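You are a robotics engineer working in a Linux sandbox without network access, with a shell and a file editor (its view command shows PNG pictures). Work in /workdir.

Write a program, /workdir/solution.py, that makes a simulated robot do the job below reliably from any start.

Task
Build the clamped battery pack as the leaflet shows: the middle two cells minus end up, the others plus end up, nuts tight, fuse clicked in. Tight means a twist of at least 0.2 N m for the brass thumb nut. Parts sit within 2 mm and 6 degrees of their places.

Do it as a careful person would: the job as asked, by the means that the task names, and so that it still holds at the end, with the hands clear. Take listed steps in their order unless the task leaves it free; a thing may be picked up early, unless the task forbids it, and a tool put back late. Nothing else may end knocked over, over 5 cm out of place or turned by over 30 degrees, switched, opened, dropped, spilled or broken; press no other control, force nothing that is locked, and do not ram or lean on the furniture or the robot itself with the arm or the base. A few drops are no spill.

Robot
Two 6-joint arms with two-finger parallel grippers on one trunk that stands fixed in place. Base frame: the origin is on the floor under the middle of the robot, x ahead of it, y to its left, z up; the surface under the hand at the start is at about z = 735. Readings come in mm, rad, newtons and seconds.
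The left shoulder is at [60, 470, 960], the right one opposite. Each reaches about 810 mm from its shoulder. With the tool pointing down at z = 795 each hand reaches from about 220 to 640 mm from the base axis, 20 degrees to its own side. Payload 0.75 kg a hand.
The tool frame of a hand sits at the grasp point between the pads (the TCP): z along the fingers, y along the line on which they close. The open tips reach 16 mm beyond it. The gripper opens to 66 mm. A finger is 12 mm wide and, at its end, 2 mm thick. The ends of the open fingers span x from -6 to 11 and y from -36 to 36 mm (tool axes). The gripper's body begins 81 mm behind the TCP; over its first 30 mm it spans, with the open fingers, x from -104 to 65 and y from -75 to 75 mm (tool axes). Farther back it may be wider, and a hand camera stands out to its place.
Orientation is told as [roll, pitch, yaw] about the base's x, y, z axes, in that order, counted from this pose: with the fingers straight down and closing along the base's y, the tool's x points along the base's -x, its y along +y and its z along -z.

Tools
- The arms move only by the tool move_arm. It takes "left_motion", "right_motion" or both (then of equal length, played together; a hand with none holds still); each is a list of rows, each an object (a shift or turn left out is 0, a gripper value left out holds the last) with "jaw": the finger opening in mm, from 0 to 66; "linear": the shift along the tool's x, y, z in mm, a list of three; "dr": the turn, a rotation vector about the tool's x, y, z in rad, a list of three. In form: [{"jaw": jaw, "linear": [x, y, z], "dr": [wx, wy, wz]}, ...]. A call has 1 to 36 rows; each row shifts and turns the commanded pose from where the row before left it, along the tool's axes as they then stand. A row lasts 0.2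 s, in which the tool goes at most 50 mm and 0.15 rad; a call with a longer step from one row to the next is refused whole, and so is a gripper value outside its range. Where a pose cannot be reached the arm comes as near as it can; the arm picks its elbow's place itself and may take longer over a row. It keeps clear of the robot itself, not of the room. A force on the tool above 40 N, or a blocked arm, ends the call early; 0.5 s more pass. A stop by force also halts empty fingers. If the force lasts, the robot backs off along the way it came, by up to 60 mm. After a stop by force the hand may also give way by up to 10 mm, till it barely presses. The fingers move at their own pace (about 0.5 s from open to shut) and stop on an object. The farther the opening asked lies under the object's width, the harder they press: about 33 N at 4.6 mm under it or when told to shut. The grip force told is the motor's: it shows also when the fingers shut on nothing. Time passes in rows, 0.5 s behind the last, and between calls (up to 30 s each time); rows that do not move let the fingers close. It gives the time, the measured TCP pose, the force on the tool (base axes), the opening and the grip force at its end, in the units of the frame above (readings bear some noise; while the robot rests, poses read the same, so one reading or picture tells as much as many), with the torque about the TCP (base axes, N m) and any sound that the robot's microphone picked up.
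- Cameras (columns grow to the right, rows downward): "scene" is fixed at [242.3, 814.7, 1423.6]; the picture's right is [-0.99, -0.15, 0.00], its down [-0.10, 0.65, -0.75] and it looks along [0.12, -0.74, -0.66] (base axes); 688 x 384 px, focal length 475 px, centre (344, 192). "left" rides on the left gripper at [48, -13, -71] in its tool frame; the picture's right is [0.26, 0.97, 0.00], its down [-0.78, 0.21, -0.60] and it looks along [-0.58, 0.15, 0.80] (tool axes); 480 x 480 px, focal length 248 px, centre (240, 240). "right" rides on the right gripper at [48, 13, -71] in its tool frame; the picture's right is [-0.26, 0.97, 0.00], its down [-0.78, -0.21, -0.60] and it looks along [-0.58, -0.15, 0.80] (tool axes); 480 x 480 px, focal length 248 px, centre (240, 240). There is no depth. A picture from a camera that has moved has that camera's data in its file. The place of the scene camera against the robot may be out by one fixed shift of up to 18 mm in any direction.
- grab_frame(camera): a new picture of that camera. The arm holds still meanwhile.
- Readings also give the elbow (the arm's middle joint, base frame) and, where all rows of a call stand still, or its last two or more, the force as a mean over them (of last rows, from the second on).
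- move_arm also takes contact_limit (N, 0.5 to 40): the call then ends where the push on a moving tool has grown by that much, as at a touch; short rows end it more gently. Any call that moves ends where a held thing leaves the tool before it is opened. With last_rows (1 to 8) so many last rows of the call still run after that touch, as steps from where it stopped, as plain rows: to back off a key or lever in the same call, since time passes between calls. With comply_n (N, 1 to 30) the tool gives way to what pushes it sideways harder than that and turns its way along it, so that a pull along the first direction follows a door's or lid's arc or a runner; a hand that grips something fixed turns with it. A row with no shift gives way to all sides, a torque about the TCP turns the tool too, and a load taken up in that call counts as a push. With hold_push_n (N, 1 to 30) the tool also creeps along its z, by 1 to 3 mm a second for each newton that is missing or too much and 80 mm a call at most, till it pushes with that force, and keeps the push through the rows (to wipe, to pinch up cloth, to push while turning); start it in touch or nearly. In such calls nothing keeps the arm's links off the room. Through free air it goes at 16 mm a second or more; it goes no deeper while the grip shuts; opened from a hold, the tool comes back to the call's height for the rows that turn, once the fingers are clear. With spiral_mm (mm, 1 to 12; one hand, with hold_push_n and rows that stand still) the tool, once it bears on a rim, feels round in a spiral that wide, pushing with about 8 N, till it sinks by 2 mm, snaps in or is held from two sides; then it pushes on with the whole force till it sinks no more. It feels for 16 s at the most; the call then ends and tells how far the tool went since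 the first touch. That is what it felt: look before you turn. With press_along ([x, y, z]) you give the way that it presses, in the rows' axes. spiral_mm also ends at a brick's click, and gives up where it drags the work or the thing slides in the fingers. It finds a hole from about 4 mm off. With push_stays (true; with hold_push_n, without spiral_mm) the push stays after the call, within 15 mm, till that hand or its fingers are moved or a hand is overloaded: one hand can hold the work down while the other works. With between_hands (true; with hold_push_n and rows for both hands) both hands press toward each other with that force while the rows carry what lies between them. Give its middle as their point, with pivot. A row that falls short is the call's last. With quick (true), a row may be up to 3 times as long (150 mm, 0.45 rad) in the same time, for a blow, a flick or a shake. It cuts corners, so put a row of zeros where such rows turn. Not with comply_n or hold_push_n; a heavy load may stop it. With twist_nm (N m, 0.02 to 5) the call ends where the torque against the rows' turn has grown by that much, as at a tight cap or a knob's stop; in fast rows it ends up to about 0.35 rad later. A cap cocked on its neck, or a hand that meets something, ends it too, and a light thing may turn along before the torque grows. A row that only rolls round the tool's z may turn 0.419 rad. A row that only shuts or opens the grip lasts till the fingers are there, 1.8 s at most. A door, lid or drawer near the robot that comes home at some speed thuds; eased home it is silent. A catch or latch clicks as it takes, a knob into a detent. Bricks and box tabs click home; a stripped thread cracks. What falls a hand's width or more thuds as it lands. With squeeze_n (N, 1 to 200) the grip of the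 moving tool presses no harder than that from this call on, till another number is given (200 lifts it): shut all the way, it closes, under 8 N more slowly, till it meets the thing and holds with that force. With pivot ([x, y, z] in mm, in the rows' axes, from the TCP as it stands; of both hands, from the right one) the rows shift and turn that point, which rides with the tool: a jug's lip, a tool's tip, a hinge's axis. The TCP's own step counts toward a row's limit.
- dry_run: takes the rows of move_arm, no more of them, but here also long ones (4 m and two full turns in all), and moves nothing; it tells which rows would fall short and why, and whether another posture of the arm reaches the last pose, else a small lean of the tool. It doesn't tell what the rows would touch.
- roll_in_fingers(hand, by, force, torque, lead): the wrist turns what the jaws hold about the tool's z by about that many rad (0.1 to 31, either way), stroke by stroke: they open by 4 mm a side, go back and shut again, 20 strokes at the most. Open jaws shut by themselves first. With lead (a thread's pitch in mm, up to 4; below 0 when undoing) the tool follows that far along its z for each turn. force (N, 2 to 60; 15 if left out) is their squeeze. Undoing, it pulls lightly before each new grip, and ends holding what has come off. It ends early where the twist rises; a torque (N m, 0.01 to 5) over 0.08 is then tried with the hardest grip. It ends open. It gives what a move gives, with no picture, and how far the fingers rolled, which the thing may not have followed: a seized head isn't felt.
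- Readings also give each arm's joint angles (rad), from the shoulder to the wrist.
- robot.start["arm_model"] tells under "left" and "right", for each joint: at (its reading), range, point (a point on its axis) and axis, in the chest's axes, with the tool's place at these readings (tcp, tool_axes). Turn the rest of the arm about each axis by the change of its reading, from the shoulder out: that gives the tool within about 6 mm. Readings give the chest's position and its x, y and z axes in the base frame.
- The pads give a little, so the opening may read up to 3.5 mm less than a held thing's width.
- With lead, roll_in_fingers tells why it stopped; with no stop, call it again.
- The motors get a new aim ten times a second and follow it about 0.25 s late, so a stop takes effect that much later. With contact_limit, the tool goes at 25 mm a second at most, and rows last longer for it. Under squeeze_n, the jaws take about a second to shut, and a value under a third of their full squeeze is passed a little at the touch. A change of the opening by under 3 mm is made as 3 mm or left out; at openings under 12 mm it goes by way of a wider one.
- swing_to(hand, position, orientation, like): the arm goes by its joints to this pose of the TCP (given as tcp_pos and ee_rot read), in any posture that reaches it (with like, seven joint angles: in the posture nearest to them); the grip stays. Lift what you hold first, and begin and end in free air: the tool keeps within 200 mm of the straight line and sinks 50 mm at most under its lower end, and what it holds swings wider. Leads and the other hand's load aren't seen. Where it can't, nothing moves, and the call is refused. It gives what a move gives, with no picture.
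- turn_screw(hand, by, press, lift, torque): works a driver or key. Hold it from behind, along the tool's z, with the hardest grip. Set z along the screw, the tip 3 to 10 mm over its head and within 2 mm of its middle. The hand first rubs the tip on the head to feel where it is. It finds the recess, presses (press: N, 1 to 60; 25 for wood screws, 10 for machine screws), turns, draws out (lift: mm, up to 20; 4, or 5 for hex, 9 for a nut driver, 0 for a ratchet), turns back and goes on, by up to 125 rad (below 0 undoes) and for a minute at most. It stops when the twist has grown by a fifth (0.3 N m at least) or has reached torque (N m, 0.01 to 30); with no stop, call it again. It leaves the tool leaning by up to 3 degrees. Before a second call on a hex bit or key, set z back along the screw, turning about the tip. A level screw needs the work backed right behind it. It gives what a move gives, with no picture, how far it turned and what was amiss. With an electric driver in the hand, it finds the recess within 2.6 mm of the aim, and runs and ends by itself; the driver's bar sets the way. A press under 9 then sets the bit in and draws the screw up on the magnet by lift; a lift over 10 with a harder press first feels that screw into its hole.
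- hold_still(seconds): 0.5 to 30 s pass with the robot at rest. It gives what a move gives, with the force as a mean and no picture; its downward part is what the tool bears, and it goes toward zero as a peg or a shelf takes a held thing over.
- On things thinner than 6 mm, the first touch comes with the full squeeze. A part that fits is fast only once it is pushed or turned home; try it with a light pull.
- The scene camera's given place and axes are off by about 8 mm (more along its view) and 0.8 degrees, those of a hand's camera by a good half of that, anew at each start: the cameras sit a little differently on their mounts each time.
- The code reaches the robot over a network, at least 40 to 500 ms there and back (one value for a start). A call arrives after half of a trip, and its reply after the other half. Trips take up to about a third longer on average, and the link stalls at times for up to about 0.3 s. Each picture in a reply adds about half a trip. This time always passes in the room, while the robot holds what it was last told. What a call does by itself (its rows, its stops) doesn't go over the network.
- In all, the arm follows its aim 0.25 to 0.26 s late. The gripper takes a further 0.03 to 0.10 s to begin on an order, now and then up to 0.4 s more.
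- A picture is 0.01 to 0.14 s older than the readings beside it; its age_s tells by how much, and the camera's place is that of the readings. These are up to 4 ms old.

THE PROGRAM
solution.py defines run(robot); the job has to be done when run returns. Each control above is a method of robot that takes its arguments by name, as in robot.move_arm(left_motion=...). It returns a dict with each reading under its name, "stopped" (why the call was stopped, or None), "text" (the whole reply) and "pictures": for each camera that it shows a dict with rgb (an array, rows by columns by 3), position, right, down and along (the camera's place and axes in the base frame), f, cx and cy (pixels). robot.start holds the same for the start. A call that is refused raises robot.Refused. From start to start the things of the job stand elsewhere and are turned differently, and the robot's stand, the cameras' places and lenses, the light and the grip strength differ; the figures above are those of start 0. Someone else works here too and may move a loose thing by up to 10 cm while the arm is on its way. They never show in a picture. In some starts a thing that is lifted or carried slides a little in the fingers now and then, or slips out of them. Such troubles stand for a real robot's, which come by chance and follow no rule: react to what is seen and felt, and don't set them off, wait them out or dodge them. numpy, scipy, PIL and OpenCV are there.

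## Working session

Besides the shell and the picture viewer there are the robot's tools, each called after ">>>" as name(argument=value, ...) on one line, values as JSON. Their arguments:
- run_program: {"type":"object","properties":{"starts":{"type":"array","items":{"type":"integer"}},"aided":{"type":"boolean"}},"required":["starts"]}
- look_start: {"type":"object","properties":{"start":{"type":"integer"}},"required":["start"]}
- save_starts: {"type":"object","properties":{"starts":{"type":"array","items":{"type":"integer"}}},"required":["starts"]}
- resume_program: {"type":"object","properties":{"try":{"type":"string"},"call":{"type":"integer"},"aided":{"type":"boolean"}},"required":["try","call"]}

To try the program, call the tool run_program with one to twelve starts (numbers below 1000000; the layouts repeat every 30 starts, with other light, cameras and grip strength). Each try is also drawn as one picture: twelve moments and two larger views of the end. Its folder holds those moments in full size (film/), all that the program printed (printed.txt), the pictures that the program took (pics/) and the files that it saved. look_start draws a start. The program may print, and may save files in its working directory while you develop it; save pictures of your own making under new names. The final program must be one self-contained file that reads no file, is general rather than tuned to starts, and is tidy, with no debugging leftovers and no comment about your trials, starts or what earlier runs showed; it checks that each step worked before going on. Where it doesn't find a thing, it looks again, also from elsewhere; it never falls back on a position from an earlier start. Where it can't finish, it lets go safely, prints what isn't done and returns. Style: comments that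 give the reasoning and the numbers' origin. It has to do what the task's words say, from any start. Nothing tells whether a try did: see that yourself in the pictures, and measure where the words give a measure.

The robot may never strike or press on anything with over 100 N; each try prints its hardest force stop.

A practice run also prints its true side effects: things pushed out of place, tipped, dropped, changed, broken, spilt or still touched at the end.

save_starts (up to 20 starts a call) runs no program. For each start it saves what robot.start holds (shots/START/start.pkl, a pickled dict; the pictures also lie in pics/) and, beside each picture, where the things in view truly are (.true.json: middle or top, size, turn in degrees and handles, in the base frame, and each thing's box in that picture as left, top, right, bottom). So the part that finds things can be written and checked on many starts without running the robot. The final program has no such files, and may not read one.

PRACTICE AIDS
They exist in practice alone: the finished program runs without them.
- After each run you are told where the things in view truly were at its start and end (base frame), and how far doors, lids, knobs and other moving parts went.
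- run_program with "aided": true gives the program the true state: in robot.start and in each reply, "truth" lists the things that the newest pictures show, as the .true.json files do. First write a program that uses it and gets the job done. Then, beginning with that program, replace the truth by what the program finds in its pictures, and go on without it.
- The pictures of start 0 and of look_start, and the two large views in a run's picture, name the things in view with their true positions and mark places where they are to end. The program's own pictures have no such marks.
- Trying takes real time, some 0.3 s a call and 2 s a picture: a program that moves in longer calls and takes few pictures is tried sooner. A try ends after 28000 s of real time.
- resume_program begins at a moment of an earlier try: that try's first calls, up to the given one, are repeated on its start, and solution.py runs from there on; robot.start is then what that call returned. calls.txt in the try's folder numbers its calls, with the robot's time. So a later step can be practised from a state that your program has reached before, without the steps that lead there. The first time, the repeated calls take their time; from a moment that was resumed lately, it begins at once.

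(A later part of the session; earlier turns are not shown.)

```bash
cd /workdir && cat src/a_geom.py src/b_arm.py src/c_shapes.py
```

```text
import functools
import math

import cv2
import numpy as np
from scipy.spatial import ConvexHull
from scipy.spatial.transform import Rotation

# ---------------------------------------------------------------------------
# Geometry.  Lengths are in mm, angles in rad, poses are 4 x 4 matrices.
# ---------------------------------------------------------------------------
DEG = math.pi / 180
X, Y, Z = np.eye(3)
TABLE = 735.0                              # height of the bench, from the task
BENCH = (200, 760), (-440, 640)            # the stretch of it, in x and y, that is searched
POINT_DOWN = np.diag([-1.0, 1.0, -1.0])    # the tool's axes at roll = pitch = yaw = 0
norm, inv = np.linalg.norm, np.linalg.inv


def rot(vector):
    return cv2.Rodrigues(np.asarray(vector, float))[0]


def rotvec(matrix):
    return Rotation.from_matrix(matrix[..., :3, :3]).as_rotvec()


def pose(place=(0, 0, 0), axes=np.eye(3)):
    """A pose, or an array of them where place or axes have leading axes."""
    out = np.zeros(np.broadcast_shapes(np.shape(place)[:-1], axes.shape[:-2]) + (4, 4))
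    out[..., :3, :3], out[..., :3, 3], out[..., 3, 3] = axes, place, 1
    return out


def flat(x, y, z=0.0, yaw=0.0):
    """Pose of a thing that stands level."""
    return pose((x, y, z), rot(Z * yaw))


def carry(frame, points):
    return np.asarray(points, float) @ frame[:3, :3].T + frame[:3, 3]


def step(six):
    """Pose of a shift (first three numbers) and a turn (last three)."""
    return pose(six[:3], rot(six[3:]))


def unstep(frame):
    return np.concatenate([frame[..., :3, 3], rotvec(frame)], -1)


def yaw_of(frame):
    return math.atan2(frame[1, 0], frame[0, 0])


def wrap(angle):
    return (angle + math.pi) % (2 * math.pi) - math.pi


def unit(vector):
    return vector / np.maximum(norm(vector, axis=-1, keepdims=True), 1e-9)


def grid(*axes):
    """All combinations of the values, one to a row."""
    return np.stack(np.meshgrid(*axes, indexing='ij'), -1).reshape(-1, len(axes)).astype(float)


def angle_between(a, b):
    return math.acos(np.clip(unit(a) @ unit(b), -1, 1))


def between(a, b, share):
    """The pose that lies this share of the way from a to b."""
    return a @ step(unstep(inv(a) @ b) * share)


def spread(shift, turn):
    """Information matrix of a pose known to these standard deviations (one or three each)."""
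    return np.diag(1 / np.r_[np.broadcast_to(shift, 3), np.broadcast_to(turn, 3)] ** 2)


# ---------------------------------------------------------------------------
# Arms.  Link lengths and joint ranges are those of robot.start["arm_model"].
# The "hand" frame has the tool's axes, with its origin midway between the
# very ends of the fingertips, because those are what has to be placed.
# ---------------------------------------------------------------------------
UPPER_ARM, ELBOW_OFFSET, FOREARM, WRIST_TO_TCP = 300.0, 60.0, 300.0, 199.8
LINK_TO_TOOL = np.array([[0, 0, 1], [0, 1, 0], [-1, 0, 0.0]])
JOINT_LOW = np.array([-3.0, -1.75, 0.36, -1.6, 0.25, -2.85])   # elbow bent, wrist not straight
JOINT_HIGH = np.array([3.0, 1.205, 3.0, 1.6, 2.1, 2.85])
TCP_TO_HAND = pose((3.3, 0, 15.7))
WIDEST = 66.0
# What the readings leave out, and about how large it is: six joint offsets, the shoulder's
# shift, the roll axis' shift, and the camera's turn about the fingertips.
ERROR_SPREAD = np.array([0.01, 0.02, 0.02, 0.04, 0.04, 0.04, 3, 3, 3, 0.5, 0.5, 0.004, 0.004, 0.004])


def about(axis, angle):
    """Rotations about one coordinate axis, for an array of angles."""
    out = np.zeros(np.shape(angle) + (3, 3))
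    i, j = (axis + 1) % 3, (axis + 2) % 3
    out[..., axis, axis] = 1
    out[..., i, i] = out[..., j, j] = np.cos(angle)
    out[..., j, i] = np.sin(angle)
    out[..., i, j] = -np.sin(angle)
    return out


def shoulder(sign):
    return np.array([60.0, 470.0 * sign, 960.0])


def tcp_pose(place, angles):
    return pose(place, Rotation.from_euler('xyz', angles).as_matrix() @ POINT_DOWN)


def forward(joints, sign):
    """TCP poses and elbow places for joint angles (any leading axes)."""
    q = np.moveaxis(joints, -1, 0)
    axes = about(2, -sign * q[0]) @ about(1, q[1])
    elbow = shoulder(sign) + axes @ [ELBOW_OFFSET, 0, UPPER_ARM]
    axes = axes @ about(1, q[2] - math.pi / 2)
    wrist = elbow + axes[..., 0] * FOREARM
    axes = axes @ about(0, -sign * q[3]) @ about(1, q[4]) @ about(0, -sign * q[5])
    return pose(wrist + axes[..., 0] * WRIST_TO_TCP, axes @ LINK_TO_TOOL), elbow


def inverse(tcp, sign):
    """Elbow-up joint angles for TCP poses.  Out of reach, the elbow comes out straight."""
    wrist = tcp[..., :3, 3] - WRIST_TO_TCP * tcp[..., :3, 2] - shoulder(sign)
    bearing = np.arctan2(wrist[..., 1], wrist[..., 0])
    span, upper = norm(wrist, axis=-1), math.hypot(UPPER_ARM, ELBOW_OFFSET)
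    kink = math.atan2(ELBOW_OFFSET, UPPER_ARM)
    rise = np.arccos(np.clip((upper ** 2 + span ** 2 - FOREARM ** 2) / (2 * upper * span), -1, 1))
    bend = np.arccos(np.clip((span ** 2 - upper ** 2 - FOREARM ** 2) / (2 * upper * FOREARM), -1, 1))
    lift, fold = np.arccos(wrist[..., 2] / span) - rise - kink, bend + kink
    forearm = about(2, bearing) @ about(1, lift + fold - math.pi / 2)
    rest = np.swapaxes(forearm, -1, -2) @ tcp[..., :3, :3] @ LINK_TO_TOOL.T
    return np.stack([-sign * bearing, lift, fold,
                     -sign * np.arctan2(rest[..., 1, 0], -rest[..., 2, 0]),
                     np.arccos(np.clip(rest[..., 0, 0], -1, 1)),
                     -sign * np.arctan2(rest[..., 0, 1], rest[..., 0, 2])], -1)


def jacobian(function, values, nudge=1e-6):
    middle = function(values)
    return middle, np.array([function(values + e) - middle for e in np.eye(len(values)) * nudge]).T / nudge


class Trouble(Exception):
    """A step did not go as planned."""


class Arm:
    """One arm: where its hand truly is, and moves that allow for the joints' friction."""

    def __init__(self, robot, side):
        self.robot, self.side, self.sign = robot, side, 1 if side == 'left' else -1
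        self.errors = np.zeros(len(ERROR_SPREAD))
        self.mount = None            # the camera's pose in the hand frame
        self.wood = np.zeros(3)      # the bench's colour in that camera
        self.held = None             # the thing in the fingers
        self.command = None          # the TCP pose last commanded, None where that is not known
        self.read(robot.start)

    def read(self, reply):
        """Take in a reply.  The rounded joint angles are refined with the TCP and elbow readings."""
        get = lambda name: np.array(reply[f'{self.side}_{name}'], float)
        told = get('joint angles')[[0, 1, 3, 4, 5, 6]]
        tcp = tcp_pose(get('tcp_pos'), get('ee_rot'))

        def misfit(joints):
            at, elbow = forward(joints, self.sign)
            off = unstep(inv(tcp) @ at)
            return np.r_[off[:3] / 0.1, (elbow - get('elbow')) / 0.1, off[3:] / 7e-4, (joints - told) / 7e-4]

        off, slope = jacobian(misfit, told)
        self.joints = told - np.linalg.lstsq(slope, off, rcond=None)[0]
        self.jaw, self.force, self.torque = float(get('gripper_width')), get('ft_force'), get('wrist_torque')
        self.text = reply['text']

    def hand_at(self, joints, errors=None):
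        errors = self.errors if errors is None else errors
        tcp = forward(joints + errors[:6], self.sign)[0]
        return pose(errors[6:9]) @ tcp @ pose((*errors[9:11], 0)) @ TCP_TO_HAND

    def camera_at(self, joints, errors):
        return self.hand_at(joints, errors) @ pose(axes=rot(errors[11:])) @ self.mount

    def joints_for(self, hands):
        tcp = pose(-self.errors[6:9]) @ hands @ inv(pose((*self.errors[9:11], 0)) @ TCP_TO_HAND)
        return inverse(tcp, self.sign) - self.errors[:6]

    def reaches(self, hands, margin=0.0):
        joints = self.joints_for(hands)
        return ((joints > JOINT_LOW + margin) & (joints < JOINT_HIGH - margin)).all(-1)

    @property
    def hand(self):
        return self.hand_at(self.joints)

    def lag(self, joints, way):
        """How far each joint rests from its command after moving the given way (-1 to 1).

        Measured in free air: a sag under gravity, and a friction band that at
        the shoulder grows with the wrist's distance from it.
        """
        tcp = forward(joints, self.sign)[0]
        out = norm((tcp[:3, 3] - WRIST_TO_TCP * tcp[:3, 2] - shoulder(self.sign))[:2])
        sag = np.array([0, 0.054 * out - 0.5, 8.5, 0, -0.8, 0])
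        band = np.array([2.4, 0.026 * out + 9.5, 9.0, 2.2, 4.5, 3.0])
        return (sag - band * way) / 1000

    def jump(self, joints):
        """Swing to these joint angles, which also makes the commanded pose known."""
        tcp = forward(joints, self.sign)[0]
        place, turn = tcp[:3, 3].round(1), Rotation.from_matrix(tcp[:3, :3] @ POINT_DOWN).as_euler('xyz').round(3)
        self.read(self.robot.swing_to(hand=self.side, position=place.tolist(), orientation=turn.tolist(),
                                      like=np.insert(joints, 2, 0).tolist()))
        self.command = tcp_pose(place, turn)

    def play(self, commands, jaw=None, **options):
        """Command these joint angles row by row.  Tells whether all rows ran."""
        if self.command is None:
            self.command = forward(self.joints - self.lag(self.joints, 0), self.sign)[0]
        rows = []
        for tcp in forward(np.array(commands), self.sign)[0]:
            move = unstep(inv(self.command) @ tcp)
            for left in range(int(max(norm(move[:3]) / 48, norm(move[3:]) / 0.145)) + 1, 0, -1):   # a row's limits
                # The robot takes rows to 0.1 mm and 0.1 mrad; summing just those keeps the command exact.
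                move = unstep(inv(self.command) @ tcp) / left
                move = np.r_[move[:3].round(1), move[3:].round(4)]
                self.command = self.command @ step(move)
                rows.append({'linear': move[:3].tolist(), 'dr': move[3:].tolist()})
        if jaw is not None:
            rows[0]['jaw'] = float(jaw)
        for first in range(0, len(rows), 36):
            reply = self.robot.move_arm(**{f'{self.side}_motion': rows[first:first + 36]}, **options)
            self.read(reply)
            if reply['stopped'] or 'out of reach' in self.text or 'would meet' in self.text:
                self.command = forward(self.joints, self.sign)[0] if reply['stopped'] else None
                return False
        return True

    def follow(self, path, **options):
        """Go through these joint angles, each commanded with the lag that its way there brings."""
        path = np.vstack([self.joints, path])
        # Under a milliradian or so a joint does better to stay where it is stuck.
        ways = np.tanh(np.diff(path, axis=0) * min(len(path) - 1, 6) / 1e-3)
        commands = [q - self.lag(q, way) for q, way in zip(path[1:], ways)]
        # A first row takes up most of the friction, or the lighter joints would set off before the shoulder.
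        return self.play([path[0] - self.lag(path[0], 0.7 * ways[0])] + commands, **options)

    def straight(self, start, end, pace):
        """Joint angles along a straight move of the hand, by `pace` mm a row."""
        move = unstep(inv(start) @ end)
        count = int(max(norm(move[:3]) / pace, norm(move[3:]) / 0.1)) + 1
        return self.joints_for(np.array([between(start, end, (i + 1) / count) for i in range(count)]))

    def line(self, hand, pace=10.0, **options):
        return self.follow(self.straight(self.hand, hand, pace), **options)

    def land(self, hand, aside, tall, back=Z * 7, tries=4):
        """Come to rest within `aside` mm of a pose sideways and `tall` mm in height.

        The joints stick about a millimetre off, anew each time, so a poor landing is simply done again.
        """
        aim = hand
        for attempt in range(tries):
            above = pose(back) @ aim
            self.follow(np.vstack([self.straight(self.hand, above, 10), self.straight(above, aim, 4)]))
            off = self.hand[:3, 3] - hand[:3, 3]
            if norm(off[:2]) < aside * (1 + attempt / 8) and abs(off[2]) < tall * (1 + attempt / 8):
                return True
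            aim = pose(-np.clip(off, -3, 3) / (attempt + 2)) @ aim       # allow for the mean miss so far
        return False

    def grip(self, jaw, **options):
        self.read(self.robot.move_arm(**{f'{self.side}_motion': [{'jaw': float(jaw)}]}, **options))


# ---------------------------------------------------------------------------
# Shapes.  Sizes were measured in close pictures of the parts.  In a part's own
# frame z counts from its underside and +x points to the pack's plus end.
# ---------------------------------------------------------------------------
class Shape:
    """Edges to look for, and the solids that the part is made of."""

    def __init__(self, name, ends=2, crease=1.0):
        self.name = name
        self.crease = crease               # how much an edge counts where both of its faces show
        self.ends = ends                   # 1: its two ends differ, 2: they are alike, 0: it is round
        self.edges = np.zeros((0, 13))     # point, tangent, normals of the two faces that meet, weight
        self.boxes, self.posts = [], []

    def add(self, points, tangent, face, other_face, weight):
        columns = [np.broadcast_to(c, points.shape) for c in (points, tangent, face, other_face)]
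        self.edges = np.vstack([self.edges, np.c_[np.hstack(columns), np.full(len(points), weight)]])
        return self

    def line(self, start, end, face=Z, other_face=Z, weight=1.0, gap=2.5):
        way = np.subtract(end, start)
        shares = np.linspace(0, 1, max(2, int(norm(way) / gap)) + 2)[1:-1, None]
        return self.add(start + shares * way, unit(way), face, other_face, weight)

    def rectangle(self, x, y, half_x, half_y, z, weight=1.0, gap=1.5):
        corners = [(x + i * half_x, y + j * half_y, z) for i, j in ((1, 1), (-1, 1), (-1, -1), (1, -1))]
        for k in range(4):
            self.line(corners[k - 1], corners[k], weight=weight, gap=gap)
        return self

    def ring(self, x, y, radius, z, weight=1.0, face=Z, wall=False):
        """A circle on a face, on a wall (with no face), or where the two meet."""
        out = about(2, np.linspace(0, 2 * math.pi, max(12, int(2.5 * radius)), endpoint=False))[..., 0]
        face = out if face is None else face
        return self.add(out * radius + (x, y, z), np.cross(Z, out), face, out if wall else face, weight)

    def box(self, half_x, half_y, low, high, corner=0.0, foot=0.3, gap=2.5, x=0.0):
        """A block.  Its foot counts little by default, as it lies in the block's own shadow."""
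        for out, along, depth, length in ((X, Y, half_x, half_y), (Y, X, half_y, half_x)):
            for side in (out, -out):
                middle, reach = X * x + side * depth, along * (length - corner)
                self.line(middle - reach + Z * high, middle + reach + Z * high, side, Z, 1.0, gap)
                self.line(middle - reach + Z * low, middle + reach + Z * low, side, -Z, foot, gap)
        for i, j in ((1, 1), (-1, 1), (-1, -1), (1, -1)) if not corner else ():
            upright = np.array([x + i * half_x, j * half_y, 0])
            self.line(upright + Z * low, upright + Z * high, i * X, j * Y, 0.7, gap)
        return self.solid((x - half_x, -half_y, low), (x + half_x, half_y, high))

    def solid(self, low, high):
        self.boxes.append(np.array([low, high], float))
        return self

    def post(self, x, y, radius, low, high, weight=1.0, foot=0.3, top=1.0):
        self.posts.append((x, y, radius, low, high, weight))
        return self.ring(x, y, radius, high, top, Z, True).ring(x, y, radius, low, foot, -Z, True)

    def samples(self, eye):
        """Points, tangents and weights of the edges that face an eye, with the posts' silhouettes."""
        edges = self.edges.copy()
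        sight = unit(eye - edges[:, :3])
        one, other = (sight * edges[:, 6:9]).sum(1) > 0.08, (sight * edges[:, 9:12]).sum(1) > 0.08
        edges[one & other, 12] *= self.crease
        parts = [edges[(one | other) & (edges[:, 12] > 0)]]
        for x, y, radius, low, high, weight in self.posts:
            away = eye[:2] - (x, y)
            half = math.acos(min(1, radius / norm(away)))
            for angle in math.atan2(away[1], away[0]) + np.array([half, -half]) if half > 0.3 else ():
                foot = np.array([x + radius * math.cos(angle), y + radius * math.sin(angle), 0])
                parts.append(Shape('').line(foot + Z * low, foot + Z * high, weight=weight).edges)
        edges = np.vstack(parts)
        broadside = norm(np.cross(edges[:, 3:6], unit(eye - edges[:, :3])), axis=1)     # seen end on, an edge says little
        return edges[:, :3], edges[:, 3:6], edges[:, 12] * broadside

    def hides(self, points, eye, grow=-0.4):
        """Which points the solids, grown by so much, hide from the eye."""
        ray = eye - points
        ray[np.abs(ray) < 1e-6] = 1e-6
        hidden = np.zeros(len(points), bool)
        for low, high in self.boxes:
            a, b = (low - grow - points) / ray, (high + grow - points) / ray
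            hidden |= np.maximum(np.minimum(a, b).max(1), 0) < np.minimum(np.maximum(a, b).min(1), 1)
        for x, y, radius, low, high, _ in self.posts:
            off, square = points[:, :2] - (x, y), (ray[:, :2] ** 2).sum(1)
            nearest = -(off * ray[:, :2]).sum(1) / square
            half = np.sqrt(np.maximum(nearest ** 2 - ((off ** 2).sum(1) - (radius + grow) ** 2) / square, 0))
            a, b = (low - grow - points[:, 2]) / ray[:, 2], (high + grow - points[:, 2]) / ray[:, 2]
            hidden |= (np.maximum(np.maximum(nearest - half, np.minimum(a, b)), 0)
                       < np.minimum(np.minimum(nearest + half, np.maximum(a, b)), 1))
        return hidden

    def skin(self):
        """Points about 3 mm apart on the solids, for working out clearances."""
        span = lambda low, high: np.linspace(low, high, int((high - low) / 3) + 2)
        parts = []
        for low, high in self.boxes:
            points = grid(*map(span, low, high))
            parts.append(points[((points == low) | (points == high))[:, :2].any(1) | (points[:, 2] == high[2])])
        for x, y, radius, low, high, _ in self.posts:
            angle, z = grid(span(0, 2 * math.pi * radius)[1:] / radius, span(low, high)).T
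            parts.append(np.c_[x + radius * np.cos(angle), y + radius * np.sin(angle), z])
        return np.vstack(parts)

    def hulls(self):
        """The corners of each solid."""
        return [grid(*box.T) for box in self.boxes] + [
            np.array([(x + i, y + j, z) for i, j in circle(radius) for z in (low, high)])
            for x, y, radius, low, high, _ in self.posts]

    def middle(self):
        return (self.skin.min(0) + self.skin.max(0)) / 2


ROD_X, ROD_TOP = 50.0, 102.0
SLOTS = [(x, y) for x in (-24.0, 0.0, 24.0) for y in (-12.0, 12.0)]


def slab(name, half_y, top, ends, divider=None):
    """One of the four big parts: 124 long with round corners, and perhaps two plate pockets in a 2 mm ridge."""
    shape = Shape(name, ends).box(62, half_y, 0, top, corner=5)
    if divider:
        ridge = top + 2
        shape.edges = shape.edges[(np.abs(shape.edges[:, 0]) > 42) | (shape.edges[:, 2] < 1)]
        for side in (1, -1):
            shape.line((-40, 28.1 * side, ridge), (40, 28.1 * side, ridge), Y * side, Z)
            shape.line((divider + 0.6 * side, -24, ridge), (divider + 0.6 * side, 24, ridge), weight=0.5)
            shape.solid((-41, 26.1 * side - 2, top), (41, 26.1 * side + 2, ridge))
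            shape.solid((38.4 * side - 2.6, -28, top), (38.4 * side + 2.6, 28, ridge))
        shape.rectangle(0, 0, 35.7, 24.1, ridge, 0.3, 2.5)
    return shape


def bored(shape, top, rod_hole, cell_hole=None):
    for x in (-ROD_X, ROD_X):
        shape.ring(x, 0, rod_hole, top)
    for x, y in SLOTS if cell_hole else ():
        shape.ring(x, y, cell_hole, top)
    return shape


def labelled(shape):
    """The red plus label and the black minus label."""
    return shape.rectangle(51, -19, 8, 5, 8).rectangle(-51, -19, 8, 5, 8)


def with_rods(shape):
    for x in (-ROD_X, ROD_X):
        shape.post(x, 0, 2.85, 8, 99.7, weight=0.6, foot=0, top=0.5).solid((x - 1, -1, 99), (x + 1, 1, ROD_TOP))
    return shape


BASE = with_rods(labelled(slab('base', 29, 8, 1, divider=-12)))
LOWER = bored(slab('lower frame', 28, 12, 2), 12, 4.1, 10)
UPPER = bored(slab('upper frame', 28, 7, 1, divider=12), 7, 3.5, 9.5)
TERMINAL = bored(labelled(slab('terminal plate', 28, 8, 1)), 8, 3.5)
TERMINAL.box(17, 7, 8, 19, foot=1, gap=1.5).rectangle(0, 0, 11.2, 2, 19, 0.5)      # the fuse holder and its slot
TERMINAL.post(24, 18.5, 4.3, 8, 15, top=0.3).post(-24, 18.5, 4.3, 8, 15, top=0.3)
NARROW = Shape('narrow plate', crease=0.15).box(10.5, 23, 0, 4, corner=2, foot=1, gap=1.5)
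WIDE = Shape('wide plate', crease=0.15).box(22.5, 23, 0, 4, corner=2, foot=1, gap=1.5)
CELL = Shape('cell', 0).post(0, 0, 9, 0.8, 64.5, weight=0.6, foot=0.6, top=0)       # z points to its plus end
CELL.ring(0, 0, 7.35, 0.1, 2.0, -Z).ring(0, 0, 9, 9.3, 1.5, None)                   # the minus cap and the black band
CELL.ring(0, 0, 9, 63, 0.6, None).ring(0, 0, 7.95, 64.5, 2.0).ring(0, 0, 3.45, 65.2, 0.7)      # the plus cap
SLEEVE = Shape('sleeve', 0).post(0, 0, 8, 0, 46).ring(0, 0, 3.3, 46).ring(0, 0, 3.3, 0, face=-Z)
NUT = Shape('nut', 0).post(0, 0, 12.4, 5, 14, foot=0.6).ring(0, 0, 2.7, 14, 2.0)
NUT.post(0, 0, 7, 0, 5, weight=0.2, foot=0, top=0)
FUSE = Shape('fuse').box(14.3, 4.35, 10, 30, foot=0.7, gap=1.5)
FUSE.box(4.1, 0.5, 0, 10, foot=1, gap=1.5, x=6).box(4.1, 0.5, 0, 10, foot=1, gap=1.5, x=-6)
RODS = with_rods(Shape('rods'))
SLABS, PLATES = (BASE, LOWER, UPPER, TERMINAL), (NARROW, WIDE)
COUNTS = {BASE: 1, LOWER: 1, UPPER: 1, TERMINAL: 1, WIDE: 2, NARROW: 2, CELL: 6, SLEEVE: 2, NUT: 2, FUSE: 1}


class Stance:
    """A way that a part can rest on the bench, and the pattern of colour that it then shows."""

    def __init__(self, shape, rests, pattern, usual=True):
        self.shape, self.rests = shape, rests      # its possible poses in the pattern's frame
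        self.pattern = pattern                     # (colour, height, points, weight); weight below 0: not this colour
        self.usual = usual                         # False: only after a fall
        self.round = shape.ends == 0 and rests[0][2, 2] > 0.5


def oblong(colour, half_x, half_y, z):
    def rim(grow):
        corners = np.array([(1, 1), (-1, 1), (-1, -1), (1, -1), (1, 1)]) * (half_x + grow, half_y + grow)
        return np.vstack([np.linspace(a, b, 11)[1::2] for a, b in zip(corners, corners[1:])])
    return [(colour, z, rim(-2.5), 0.5), (colour, z, rim(3), -0.5)]


def circle(radius):
    return about(2, np.linspace(0, 2 * math.pi, 12, endpoint=False))[:, :2, 0] * radius


def washer(colour, radius, z):
    return [(colour, z, circle(0.68 * radius), 0.5), (colour, z, circle(0.5), -0.25),
            (colour, z, circle(radius + 3), -0.25)]


def standing_cell(floor, in_block):
    """A bright cap over a purple side, with or without the block's grey round it."""
    return [('white', floor + 65, circle(4.5), 0.3), ('white', floor + 65, circle(9.5), -0.2),
            *(('purple', floor + z, np.zeros((1, 2)), 0.1) for z in (24, 32, 40)),
            ('grey', BLOCK_TOP, circle(14), 0.2 if in_block else -0.2)]


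def lying(length, radius):
    """A thing on its side, its middle over the origin, pointing either way along x."""
    return [pose(Z * radius, rot(Z * turn) @ rot(Y * 90 * DEG) @ rot(Z * 90 * DEG)) @ pose(-Z * length / 2)
            for turn in (0, math.pi)]


EITHER_WAY = [pose(), flat(0, 0, 0, math.pi)]
END_OVER_END = pose(Z * 65, rot(X * math.pi))                # of a cell
LOOKALIKE = {BASE: EITHER_WAY[1], UPPER: EITHER_WAY[1], TERMINAL: EITHER_WAY[1], CELL: END_OVER_END,
             WIDE: flat(0, 0, 0, 90 * DEG)}
RACK, BLOCK_FLOOR, BLOCK_TOP, FUSE_STAND = 12, 4, 20, 6      # how high the rack, cell block and stand carry their parts
WELL = Shape('cell block').solid((-21, -21, 0), (21, 21, BLOCK_TOP))
STANCES = [
    Stance(UPPER, EITHER_WAY, oblong('orange', 62, 28, 7)),
    Stance(LOWER, [pose()], oblong('grey', 62, 28, 12)),
    Stance(BASE, EITHER_WAY, oblong('grey', 62, 29, 8)),
    Stance(TERMINAL, EITHER_WAY, oblong('grey', 62, 28, 8)),
    *(Stance(plate, [pose(Z * z)], oblong('orange', half, 23, z + 4))
      for plate, half in ((WIDE, 22.5), (NARROW, 10.5)) for z in (RACK, 0)),
    Stance(CELL, [pose(Z * BLOCK_FLOOR), pose(Z * BLOCK_FLOOR) @ END_OVER_END], standing_cell(BLOCK_FLOOR, True)),
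    Stance(CELL, [pose(), END_OVER_END], standing_cell(0, False)),
    Stance(CELL, lying(65, 9)[:1], oblong('purple', 29, 9, 9), usual=False),
    Stance(SLEEVE, [pose()], washer('white', 8, 46)),
    Stance(SLEEVE, lying(46, 8)[:1], oblong('white', 23, 8, 8), usual=False),
    Stance(NUT, [pose()], washer('yellow', 12.4, 14)),
    Stance(FUSE, [pose(Z * FUSE_STAND)], oblong('yellow', 14.5, 4.5, FUSE_STAND + 30)),
    Stance(FUSE, lying(40, 4.5), oblong('yellow', 10, 14.5, 9)),
]


def finger_edges(jaw):
    """The fingers' edges that their own camera sees against the bench, in the hand frame."""
    shape = Shape('fingers')
    for side in (1, -1):
        for start, end, weight, gap in (((4.8, 0, 0), (-4.9, 0, 0), 1, 1),
                                        ((-4.9, 0, 0), (-26.7, 6.05, -60.7), 1, 2),
                                        ((4.8, 2.03, 0), (12.7, 19.1, -39), 1, 1.5),
                                        ((-2, 2, -19.5), (-21, 7.4, -71.7), 0.5, 2)):
            shape.line(*(np.add(p, Y * jaw / 2) * (1, side, 1) for p in (start, end)), X, -Z, weight, gap)
    return shape


def finger_hulls(jaw):
    """Corners of the convex pieces of both fingers: tapered blade, knuckle and carriage."""
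    pieces = [[(x, y, 0) for x in (-4.9, 4.8) for y in (0, 2)]
              + [(x, y, z) for x, z in ((16.1, -55.7), (-28.5, -65.7)) for y in (5, 26.5)],
              [(x, y, z) for x, z in ((16.1, -54.7), (26, -62), (26.5, -71), (20, -85), (-33.5, -85), (-33.5, -70),
                                      (-26.5, -60.7)) for y in (5, 27)]]
    return [(np.array(piece) + Y * jaw / 2) * (1, side, 1) for piece in pieces for side in (1, -1)]
```

```bash
cd /workdir && cat src/d_vision.py
```

```text
# ---------------------------------------------------------------------------
# Vision.  A part is found by its colour and outline, then its edges are
# fitted to the picture to a fraction of a pixel.
# ---------------------------------------------------------------------------
SIGHT_RANGE = 470.0       # farther off, a pixel covers 2 mm and the small parts blur
MAP_PITCH = 2.0
MAP = np.stack(np.meshgrid(*(np.arange(*span, MAP_PITCH) for span in BENCH), indexing='ij'), -1)


class Fit:
    """A shape's pose in a camera's frame, and what the picture alone says about it."""

    def __init__(self, view, place, slope, misfit, share, shown):
        self.arm, self.joints, self.place = view.arm, view.joints, place
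        self.share = share       # of the edges that should show, so many were found
        self.shown = shown       # of all edges that face the camera, so many are not hidden
        self.merit = share - np.abs(misfit).mean() / 2
        basis, self.root = np.linalg.qr(slope)
        self.offset = basis.T @ misfit

    def misfit(self, place):
        """Six numbers, in standard deviations, for how badly another pose would match the picture."""
        return self.root @ unstep(inv(self.place) @ place) - self.offset

    @property
    def pose(self):
        return self.arm.camera_at(self.joints, self.arm.errors) @ self.place


class View:
    """One picture of a hand camera."""

    def __init__(self, picture, arm, hiding=(1, -1)):
        self.picture, self.rgb, self.focal = picture, picture['rgb'], picture['f']
        self.centre = np.array([picture['cx'], picture['cy']]) - 0.5
        self.arm, self.joints, self.jaw = arm, arm.joints, arm.jaw
        self.smooth = cv2.GaussianBlur(self.rgb.astype('f4'), (0, 0), 0.6)
        # Brightness and two colour differences: copper on wood differs in colour more than in brightness.
        self.image = cv2.transform(self.smooth, np.array([[.33, .34, .33], [1, -1, 0], [.4, .4, -.8]], 'f4'))
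        self.covered, self.colours = np.zeros(self.rgb.shape[:2], 'u1'), {}
        for corners in finger_hulls(self.jaw) if arm.mount is not None else ():
            if np.sign(corners[:, 1].mean()) in hiding:
                self.cover(carry(inv(arm.mount), corners), 3)

    @property
    def camera(self):
        return self.arm.camera_at(self.joints, self.arm.errors)

    def cover(self, points, margin):
        """Leave out what a convex thing with these corners (camera frame) covers."""
        cv2.fillConvexPoly(self.covered, self.hull(points), 1)
        cv2.polylines(self.covered, [self.hull(points)], True, 1, 2 * margin)

    def hull(self, points):
        return cv2.convexHull(np.clip(self.pixels(points), -3000, 3000).round().astype('i4'))

    def pixels(self, points):
        return points[..., :2] / np.maximum(points[..., 2:], 1) * self.focal + self.centre

    def shows(self, pixels):
        inside = ((pixels > 3) & (pixels < np.array(self.covered.shape[::-1]) - 4)).all(-1)
        column, row = np.moveaxis(np.where(inside[..., None], pixels + 0.5, 0).astype(int), -1, 0)
        return inside & (self.covered[row, column] == 0)

    def faces(self, point):
        seen = carry(inv(self.camera), point)
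        return norm(seen) < SIGHT_RANGE and np.abs(seen[:2]).max() < seen[2] * 1.1

    def outline(self, shape, place, blockers=()):
        """The edge samples that should show: points, pixels, normals in the picture, and weights."""
        eye = inv(place)[:3, 3]
        points, tangents, weights = shape.samples(eye)
        seen = carry(place, points)
        pixels = self.pixels(seen)
        keep = self.shows(pixels) & (seen[:, 2] > 10) & ~shape.hides(points, eye)
        for other, at in blockers:
            keep &= ~other.hides(carry(inv(at), seen), inv(at)[:3, 3], 0.3)
        along = unit(self.pixels(carry(place, points + 0.1 * tangents)) - pixels)
        return points[keep], pixels[keep], along[keep, ::-1] * (1, -1), weights[keep]

    def seek_edges(self, pixels, normals, reach):
        """Offset and contrast of the most likely edge within `reach` pixels along each normal."""
        offsets = np.arange(-2 * reach - 3, 2 * reach + 4) * 0.5
        profile = 0
        for aside in (-1, 0, 1):
            at = (pixels + normals[:, ::-1] * (aside, -aside))[:, None] + normals[:, None] * offsets[:, None]
            profile = profile + cv2.remap(self.image, at.astype('f4'), None, cv2.INTER_CUBIC,
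                                          borderMode=cv2.BORDER_REPLICATE) / 3
        rise, offsets = norm(profile[:, 2:] - profile[:, :-2], axis=2), offsets[2:-2]
        peak = (rise[:, 1:-1] >= rise[:, :-2]) & (rise[:, 1:-1] > rise[:, 2:])
        score = peak * np.sqrt(rise[:, 1:-1]) * np.exp(-0.7 * (offsets / reach) ** 2)
        rows, best = np.arange(len(pixels)), score.argmax(1)
        before, top, after = (rise[rows, best + k] for k in range(3))
        found = score[rows, best] > 0
        return found * (offsets[best] + 0.25 * (before - after) / np.minimum(before - 2 * top + after, -1e-6)), found * top

    def fit(self, shape, guess, prior, blockers=(), reaches=(4, 3, 2, 2)):
        """Move a shape from a guess (camera frame) till its edges lie on the picture's.  None if too little shows."""
        place = guess
        for reach in reaches:
            points, pixels, normals, weights = self.outline(shape, place, blockers)
            if len(points) < 10:
                return None
            offsets, contrast = self.seek_edges(pixels, normals, reach)
            goals = (pixels * normals).sum(1) + offsets
            for turn in range(4):
                seen = carry(place, points)
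                misfit = goals - (self.pixels(seen) * normals).sum(1)
                slope = np.c_[normals, -(normals * seen[:, :2]).sum(1) / seen[:, 2]] * self.focal / seen[:, 2:]
                slope = slope @ place[:3, :3]
                # Faint edges and outliers count less.  Neighbours err alike, hence all of 0.8 px a sample.
                trust = np.sqrt(weights / (1 + 25 / (contrast ** 2 + 1e-9)) / (1 + (4 * misfit / reach) ** 2)) / 0.8
                slope = np.c_[slope, np.cross(points, slope)] * trust[:, None]
                if turn < 3:
                    place = place @ step(np.linalg.solve(slope.T @ slope + prior, slope.T @ (misfit * trust)
                                                         - prior @ unstep(inv(guess) @ place)))
        found = weights @ ((np.abs(misfit) < 1) & (contrast > 4))
        whole = shape.samples(inv(place)[:3, 3])[2].sum()
        return Fit(self, place, slope, misfit * trust, found / weights.sum(), weights.sum() / whole)

    def grain(self):
        """Direction of the edge at each pixel, as cosine and sine of twice its angle; fades where there is none."""
        image = cv2.GaussianBlur(self.image, (0, 0), 1.0)
        across, down = cv2.Sobel(image, -1, 1, 0) / 8, cv2.Sobel(image, -1, 0, 1) / 8
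        xx, yy, xy = (across ** 2).sum(2), (down ** 2).sum(2), (across * down).sum(2)
        return np.dstack([xx - yy, 2 * xy]) / (xx + yy + 6)[..., None] * (1 - self.covered[..., None])

    def match(self, shape, places, blockers=()):
        """For many nearby poses (camera frame): how well the picture's edges run along the shape's."""
        points, _, normals, weights = self.outline(shape, places[len(places) // 2], blockers)
        if len(points) < 10:
            return np.zeros(len(places))
        wanted = np.c_[normals[:, 0] ** 2 - normals[:, 1] ** 2, 2 * normals.prod(1)] * (weights / weights.sum())[:, None]
        return np.concatenate([(self.sample(self.grain, part, points) * wanted).sum((1, 2))
                               for part in np.array_split(places, len(places) // 4000 + 1)])

    def sample(self, image, places, points):
        seen = points @ np.swapaxes(places[:, :3, :3], 1, 2) + places[:, None, :3, 3]
        return cv2.remap(image, self.pixels(seen).astype('f4'), None, cv2.INTER_LINEAR)

    def sight(self, shape, guess, span, sink=1.0, lean=0.005, blockers=()):
        """Fit a thing that rests within `span` mm of a pose (base frame).

        Its height and tilt are taken as known to `sink` mm and `lean` rad.
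        """
        camera, middle = inv(self.camera), carry(guess, shape.middle)
        still = shape.ends == 0 and abs(guess[2, 2]) > 0.9
        across = np.linspace(-span, span, 13)
        turns = [0] if still else np.linspace(-1, 1, 7) * min(0.2, span / norm(shape.middle - shape.skin, axis=1).max())
        tries = grid(across, across, sink * np.array([-1.5, 0, 1.5] if sink > 3 else [0]), turns)
        places = camera @ pose(tries[:, :3] + middle, about(2, tries[:, 3])) @ pose(-middle) @ guess
        best = places[self.match(shape, places, [(other, camera @ at) for other, at in blockers]).argmax()]
        return self.refine(shape, self.camera @ best, spread((span, span, sink), (lean, lean, 0.1)), blockers,
                           (6, 4, 3, 2, 2) if sink > 3 else (3, 2, 2))

    def refine(self, shape, guess, prior, blockers, reaches=(3, 2, 2)):
        """Fit a thing from a close guess.  The guess, its prior and the blockers are in the base frame."""
        camera, axes = inv(self.camera), np.kron(np.eye(2), guess[:3, :3])
        return self.fit(shape, camera @ guess, axes.T @ prior @ axes, [(other, camera @ at) for other, at in blockers], reaches)

    def sight_held(self, shape, grip, doubt, blockers=()):
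        """Fit the thing in the fingers.

        Between flat pads it can only shift along x and z and turn about y; `doubt` gives by about how much.
        """
        # A finger hides some of it only where the thing or the camera stands out past that finger.
        across = np.append(carry(grip, shape.skin)[:, 1], self.arm.mount[1, 3])
        view = View(self.picture, self.arm, [side for side in (1, -1) if (side * across).max() > self.jaw / 2 + 2])
        camera, pitches = inv(self.camera), (0.8, 0.8, 0.02)
        tries = grid(*(np.arange(-n, n + 1) * pitch for n, pitch in zip(3 * (np.array(doubt) // pitches), pitches)))
        places = camera @ self.arm.hand_at(self.joints) @ pose(np.insert(tries[:, :2], 1, 0, 1), about(1, tries[:, 2])) @ grip
        blockers = [(other, camera @ at) for other, at in blockers]
        # Where the picture leaves it open, the thing has most likely not moved.
        place = places[(view.match(shape, places, blockers) - 0.015 * norm(tries / doubt, axis=1)).argmax()]
        slope = jacobian(lambda six: unstep(grip @ step(six) @ inv(grip)), np.zeros(6))[1]
        return view.fit(shape, place, slope.T @ spread((doubt[0], 0.3, doubt[1] / 2), (0.008, doubt[2] / 2, 0.008)) @ slope,
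                        blockers, (3, 2, 2))

    def tint(self):
        """Log of red over green, of blue over green, and of brightness, each against the bench's wood."""
        red, green, blue = np.moveaxis(np.log(self.smooth + 4) - self.arm.wood, -1, 0)
        return red - green, blue - green, (red + green + blue) / 3

    def colour(self, name):
        """1 where a pixel has this colour, -1 where not.  Limits lie between the parts' measured tints."""
        if not self.colours:
            red, blue, bright = self.tint
            glare = self.smooth[..., 0] > 246        # on copper and brass, red saturates first
            self.colours = {'wood': (np.abs(red) < 0.075) & (np.abs(blue) < 0.11) & (bright > -0.8),
                            'grey': (blue > 0.13) & (blue < 0.42) & (red < -0.03),
                            'white': (blue > 0.06) & (blue < 0.42) & (red < 0.03) & (bright > -0.35),
                            'purple': blue > 0.48,
                            'orange': (red > 0.13) & (blue < 0) | glare & (blue < 0.12),
                            'yellow': (blue < -0.2) & (red < 0.22) | glare & (red < 0)}
        return (2 * self.colours[name].astype('f4') - 1) * (1 - self.covered)

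    def overhead(self, image, z):
        """An image of this picture laid on the MAP, as if all in it lay so high over the bench."""
        (left, front), size = MAP[0, 0], MAP.shape[1::-1]
        plane = inv(self.camera)[:3] @ [[0, MAP_PITCH, left], [MAP_PITCH, 0, front], [0, 0, TABLE + z], [0, 0, 1]]
        lens = np.c_[np.eye(3, 2) * self.focal, [*self.centre, 1]]
        eye, along = self.camera[:3, 3], self.camera[:3, 2]
        x, y, z = MAP[:, :1, 0] - eye[0], MAP[:1, :, 1] - eye[1], TABLE - eye[2]
        near = (x ** 2 + z ** 2 < SIGHT_RANGE ** 2 - y ** 2) & (x * along[0] + z * along[2] > 30 - y * along[1])
        return cv2.warpPerspective(image, lens @ plane, size, flags=cv2.INTER_LINEAR | cv2.WARP_INVERSE_MAP) * near

    def bare(self):
        """Where on the MAP this picture shows bare bench: the colour of wood, and no edges near."""
        shade = cv2.GaussianBlur(self.tint[2], (0, 0), 1.0)
        rough = np.hypot(cv2.Sobel(shade, -1, 1, 0), cv2.Sobel(shade, -1, 0, 1)) / 8 > 0.035
        plain = (self.colour('wood') > 0) & ~rough
        return self.overhead(cv2.erode(plain.astype('f4'), np.ones((5, 5))), 0) > 0.9

    def clear_of(self, things):
        """1 where the picture shows none of these things, else 0."""
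        clear = np.ones(self.covered.shape, 'u1')
        for thing in things:
            for corners in thing.shape.hulls:
                seen = carry(inv(self.camera) @ thing.pose, corners)
                if seen[:, 2].min() > 10:
                    cv2.fillConvexPoly(clear, self.hull(seen), 0)
        return clear

    def candidates(self, stance, known):
        """Poses on the bench where a stance's pattern of colour shows, the best first."""
        clear = self.clear_of(known)
        layers = [(self.overhead(self.colour(name) * clear, z), points, weight)
                  for name, z, points, weight in stance.pattern]
        scores, yaws = np.zeros((2, *MAP.shape[:2]))
        for yaw in [0] if stance.round else np.arange(0, math.pi, (5 if stance.shape in SLABS else 10) * DEG):
            score = 0
            for layer, points, weight in layers:
                cells = np.round(points @ rot(Z * yaw)[:2, :2].T / MAP_PITCH).astype(int)
                half = np.abs(cells).max()
                padded, (rows, columns) = np.pad(layer, half), layer.shape
                score = score + sum(padded[i:i + rows, j:j + columns] for i, j in cells + half) * (weight / len(cells))
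            yaws[score > scores] = yaw
            scores = np.maximum(score, scores)
        found = []
        while len(found) < 8 and scores.max() > 0.4:
            best = np.unravel_index(scores.argmax(), scores.shape)
            found.append(flat(*MAP[best], TABLE, yaws[best]))
            scores[norm(MAP - MAP[best], axis=2) < (40 if stance.shape in SLABS else 14)] = 0
        return found

    def polarity(self, at, blockers):
        """Above 0 where a cell at this pose has its black band at the minus end, below 0 where at the other."""
        place = inv(self.camera) @ at
        eye = inv(place)[:3, 3]
        facing = math.atan2(eye[1], eye[0]) + np.linspace(-0.8, 0.8, 9)
        votes = 0
        for z, way in ((4.5, -1), (60.5, 1)):
            points = np.c_[9 * np.cos(facing), 9 * np.sin(facing), np.full(9, z)]
            seen = carry(place, points)
            keep = self.shows(self.pixels(seen))
            for other, where in blockers:
                keep &= ~other.hides(carry(inv(where) @ at, points), inv(where)[:3] @ self.camera[:, 3], 1)
            wide = min(4, 6 * self.focal * norm(eye[:2]) / norm(seen[4]) ** 2)       # the band, in pixels
            votes += way * wide * keep @ self.sample(self.colour('purple'), place[None], points)[0] / 9
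        return votes

    def likeness(self, stance, at):
        """How well the picture shows a stance's pattern at this pose: 1 is perfect."""
        place = (inv(self.camera) @ at)[None]
        return sum(weight * self.sample(self.colour(name), place, np.insert(points, 2, z, axis=1)).mean()
                   for name, z, points, weight in stance.pattern)


def find_mount(views, sign):
    """The camera's pose in the hand frame, from the fingers at several openings."""
    along, right = unit(np.array([-0.578, 0.152 * sign, 0.802])), np.array([0.256 * sign, 0.967, 0])   # from the task
    right = unit(right - along * (along @ right))
    told = inv(pose((48, -13 * sign, -71), np.c_[right, np.cross(along, right), along])) @ TCP_TO_HAND
    hand = told
    for span in (17, 2):
        places = hand @ pose(grid(*[np.linspace(-span, span, 21)] * 3))
        hand = places[sum(view.match(finger_edges(view.jaw), places) for view in views).argmax()]
    fits = [view.fit(finger_edges(view.jaw), hand, spread(5, 0.05)) for view in views]
    if min(fit.share if fit else 0 for fit in fits) < 0.5:
        raise Trouble('the fingers do not show clearly')
    # The mount's turn is told to about a third of a degree, its place only to several mm.
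    misfit = lambda six: np.concatenate([unstep(inv(told) @ hand @ step(six)) / np.repeat([6, 0.006], 3)]
                                        + [fit.misfit(hand @ step(six)) for fit in fits])
    off, slope = jacobian(misfit, np.zeros(6))
    return inv(hand @ step(-np.linalg.lstsq(slope, off, rcond=None)[0]))


def find_wood(views):
    """The bench's colour in one camera: most of what it sees of the middle of the bench is bare wood."""
    samples = []
    for view in views:
        seen = carry(inv(view.camera), grid(np.arange(280, 620, 10), np.arange(0, 350, 10), [TABLE]))
        column, row = view.pixels(seen)[view.shows(view.pixels(seen)) & (seen[:, 2] > 10)].round().astype(int).T
        samples.append(view.smooth[row, column])
    return np.median(np.log(np.vstack(samples) + 4), 0)


def calibrate(arms, stays):
    """Fit the arms' errors to all sightings.

    A stay is a thing with the fits made while it stood untouched.  It stands
    level at a known height, so only its place and turn on the bench are free.
    """
    fits = [fit for stay in stays for fit in stay.fits]
    owner = np.array([k for k, stay in enumerate(stays) for _ in stay.fits])
    camera = np.array([arms.index(fit.arm) for fit in fits])
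    joints, roots, offsets, undo = (np.array(list(map(get, fits))) for get in (
        lambda f: f.joints, lambda f: f.root, lambda f: f.offset, lambda f: inv(f.place)))

    def misfits(error, move):
        cameras = np.zeros((len(fits), 4, 4))
        for k, arm in enumerate(arms):
            cameras[camera == k] = arm.camera_at(joints[camera == k], arm.errors + error)
        poses = np.array([stay.pose for stay in stays])
        poses = pose(poses[:, :3, 3] + (*move[:2], 0), rot(Z * move[2]) @ poses[:, :3, :3])
        return (roots @ unstep(undo @ inv(cameras) @ poses[owner])[..., None])[..., 0] - offsets

    count = len(ERROR_SPREAD)
    for _ in range(5):
        off, slope = jacobian(lambda v: misfits(v[:count], v[count:]).ravel(), np.zeros(count + 3))
        off, slope = off.reshape(-1, 6), slope.reshape(len(fits), 6, -1)
        badness = (off ** 2).sum(1)
        trust = 1 / np.sqrt(1 + badness / max(12, 2 * np.median(badness)))      # a wrong match must not count
        full = np.zeros((len(fits), 6, 2 * count + 3 * len(stays)))
        for row, part, k, j in zip(full, slope, camera, owner):
            row[:, k * count:(k + 1) * count], row[:, 2 * count + 3 * j:][:, :3] = part[:, :count], part[:, count:]
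        full = (full * trust[:, None, None]).reshape(6 * len(fits), -1)
        hold = np.r_[ERROR_SPREAD, ERROR_SPREAD, np.tile([50, 50, 0.1], len(stays))] ** -2.0
        known = np.r_[arms[0].errors, arms[1].errors, np.zeros(3 * len(stays))]
        change = -np.linalg.solve(full.T @ full + np.diag(hold), full.T @ (off * trust[:, None]).ravel() + hold * known)
        for k, arm in enumerate(arms):
            arm.errors = arm.errors + change[k * count:(k + 1) * count]
        for stay, (x, y, yaw) in zip(stays, change[2 * count:].reshape(-1, 3)):
            stay.pose = pose(stay.pose[:3, 3] + (x, y, 0), rot(Z * yaw) @ stay.pose[:3, :3])
    return badness
```

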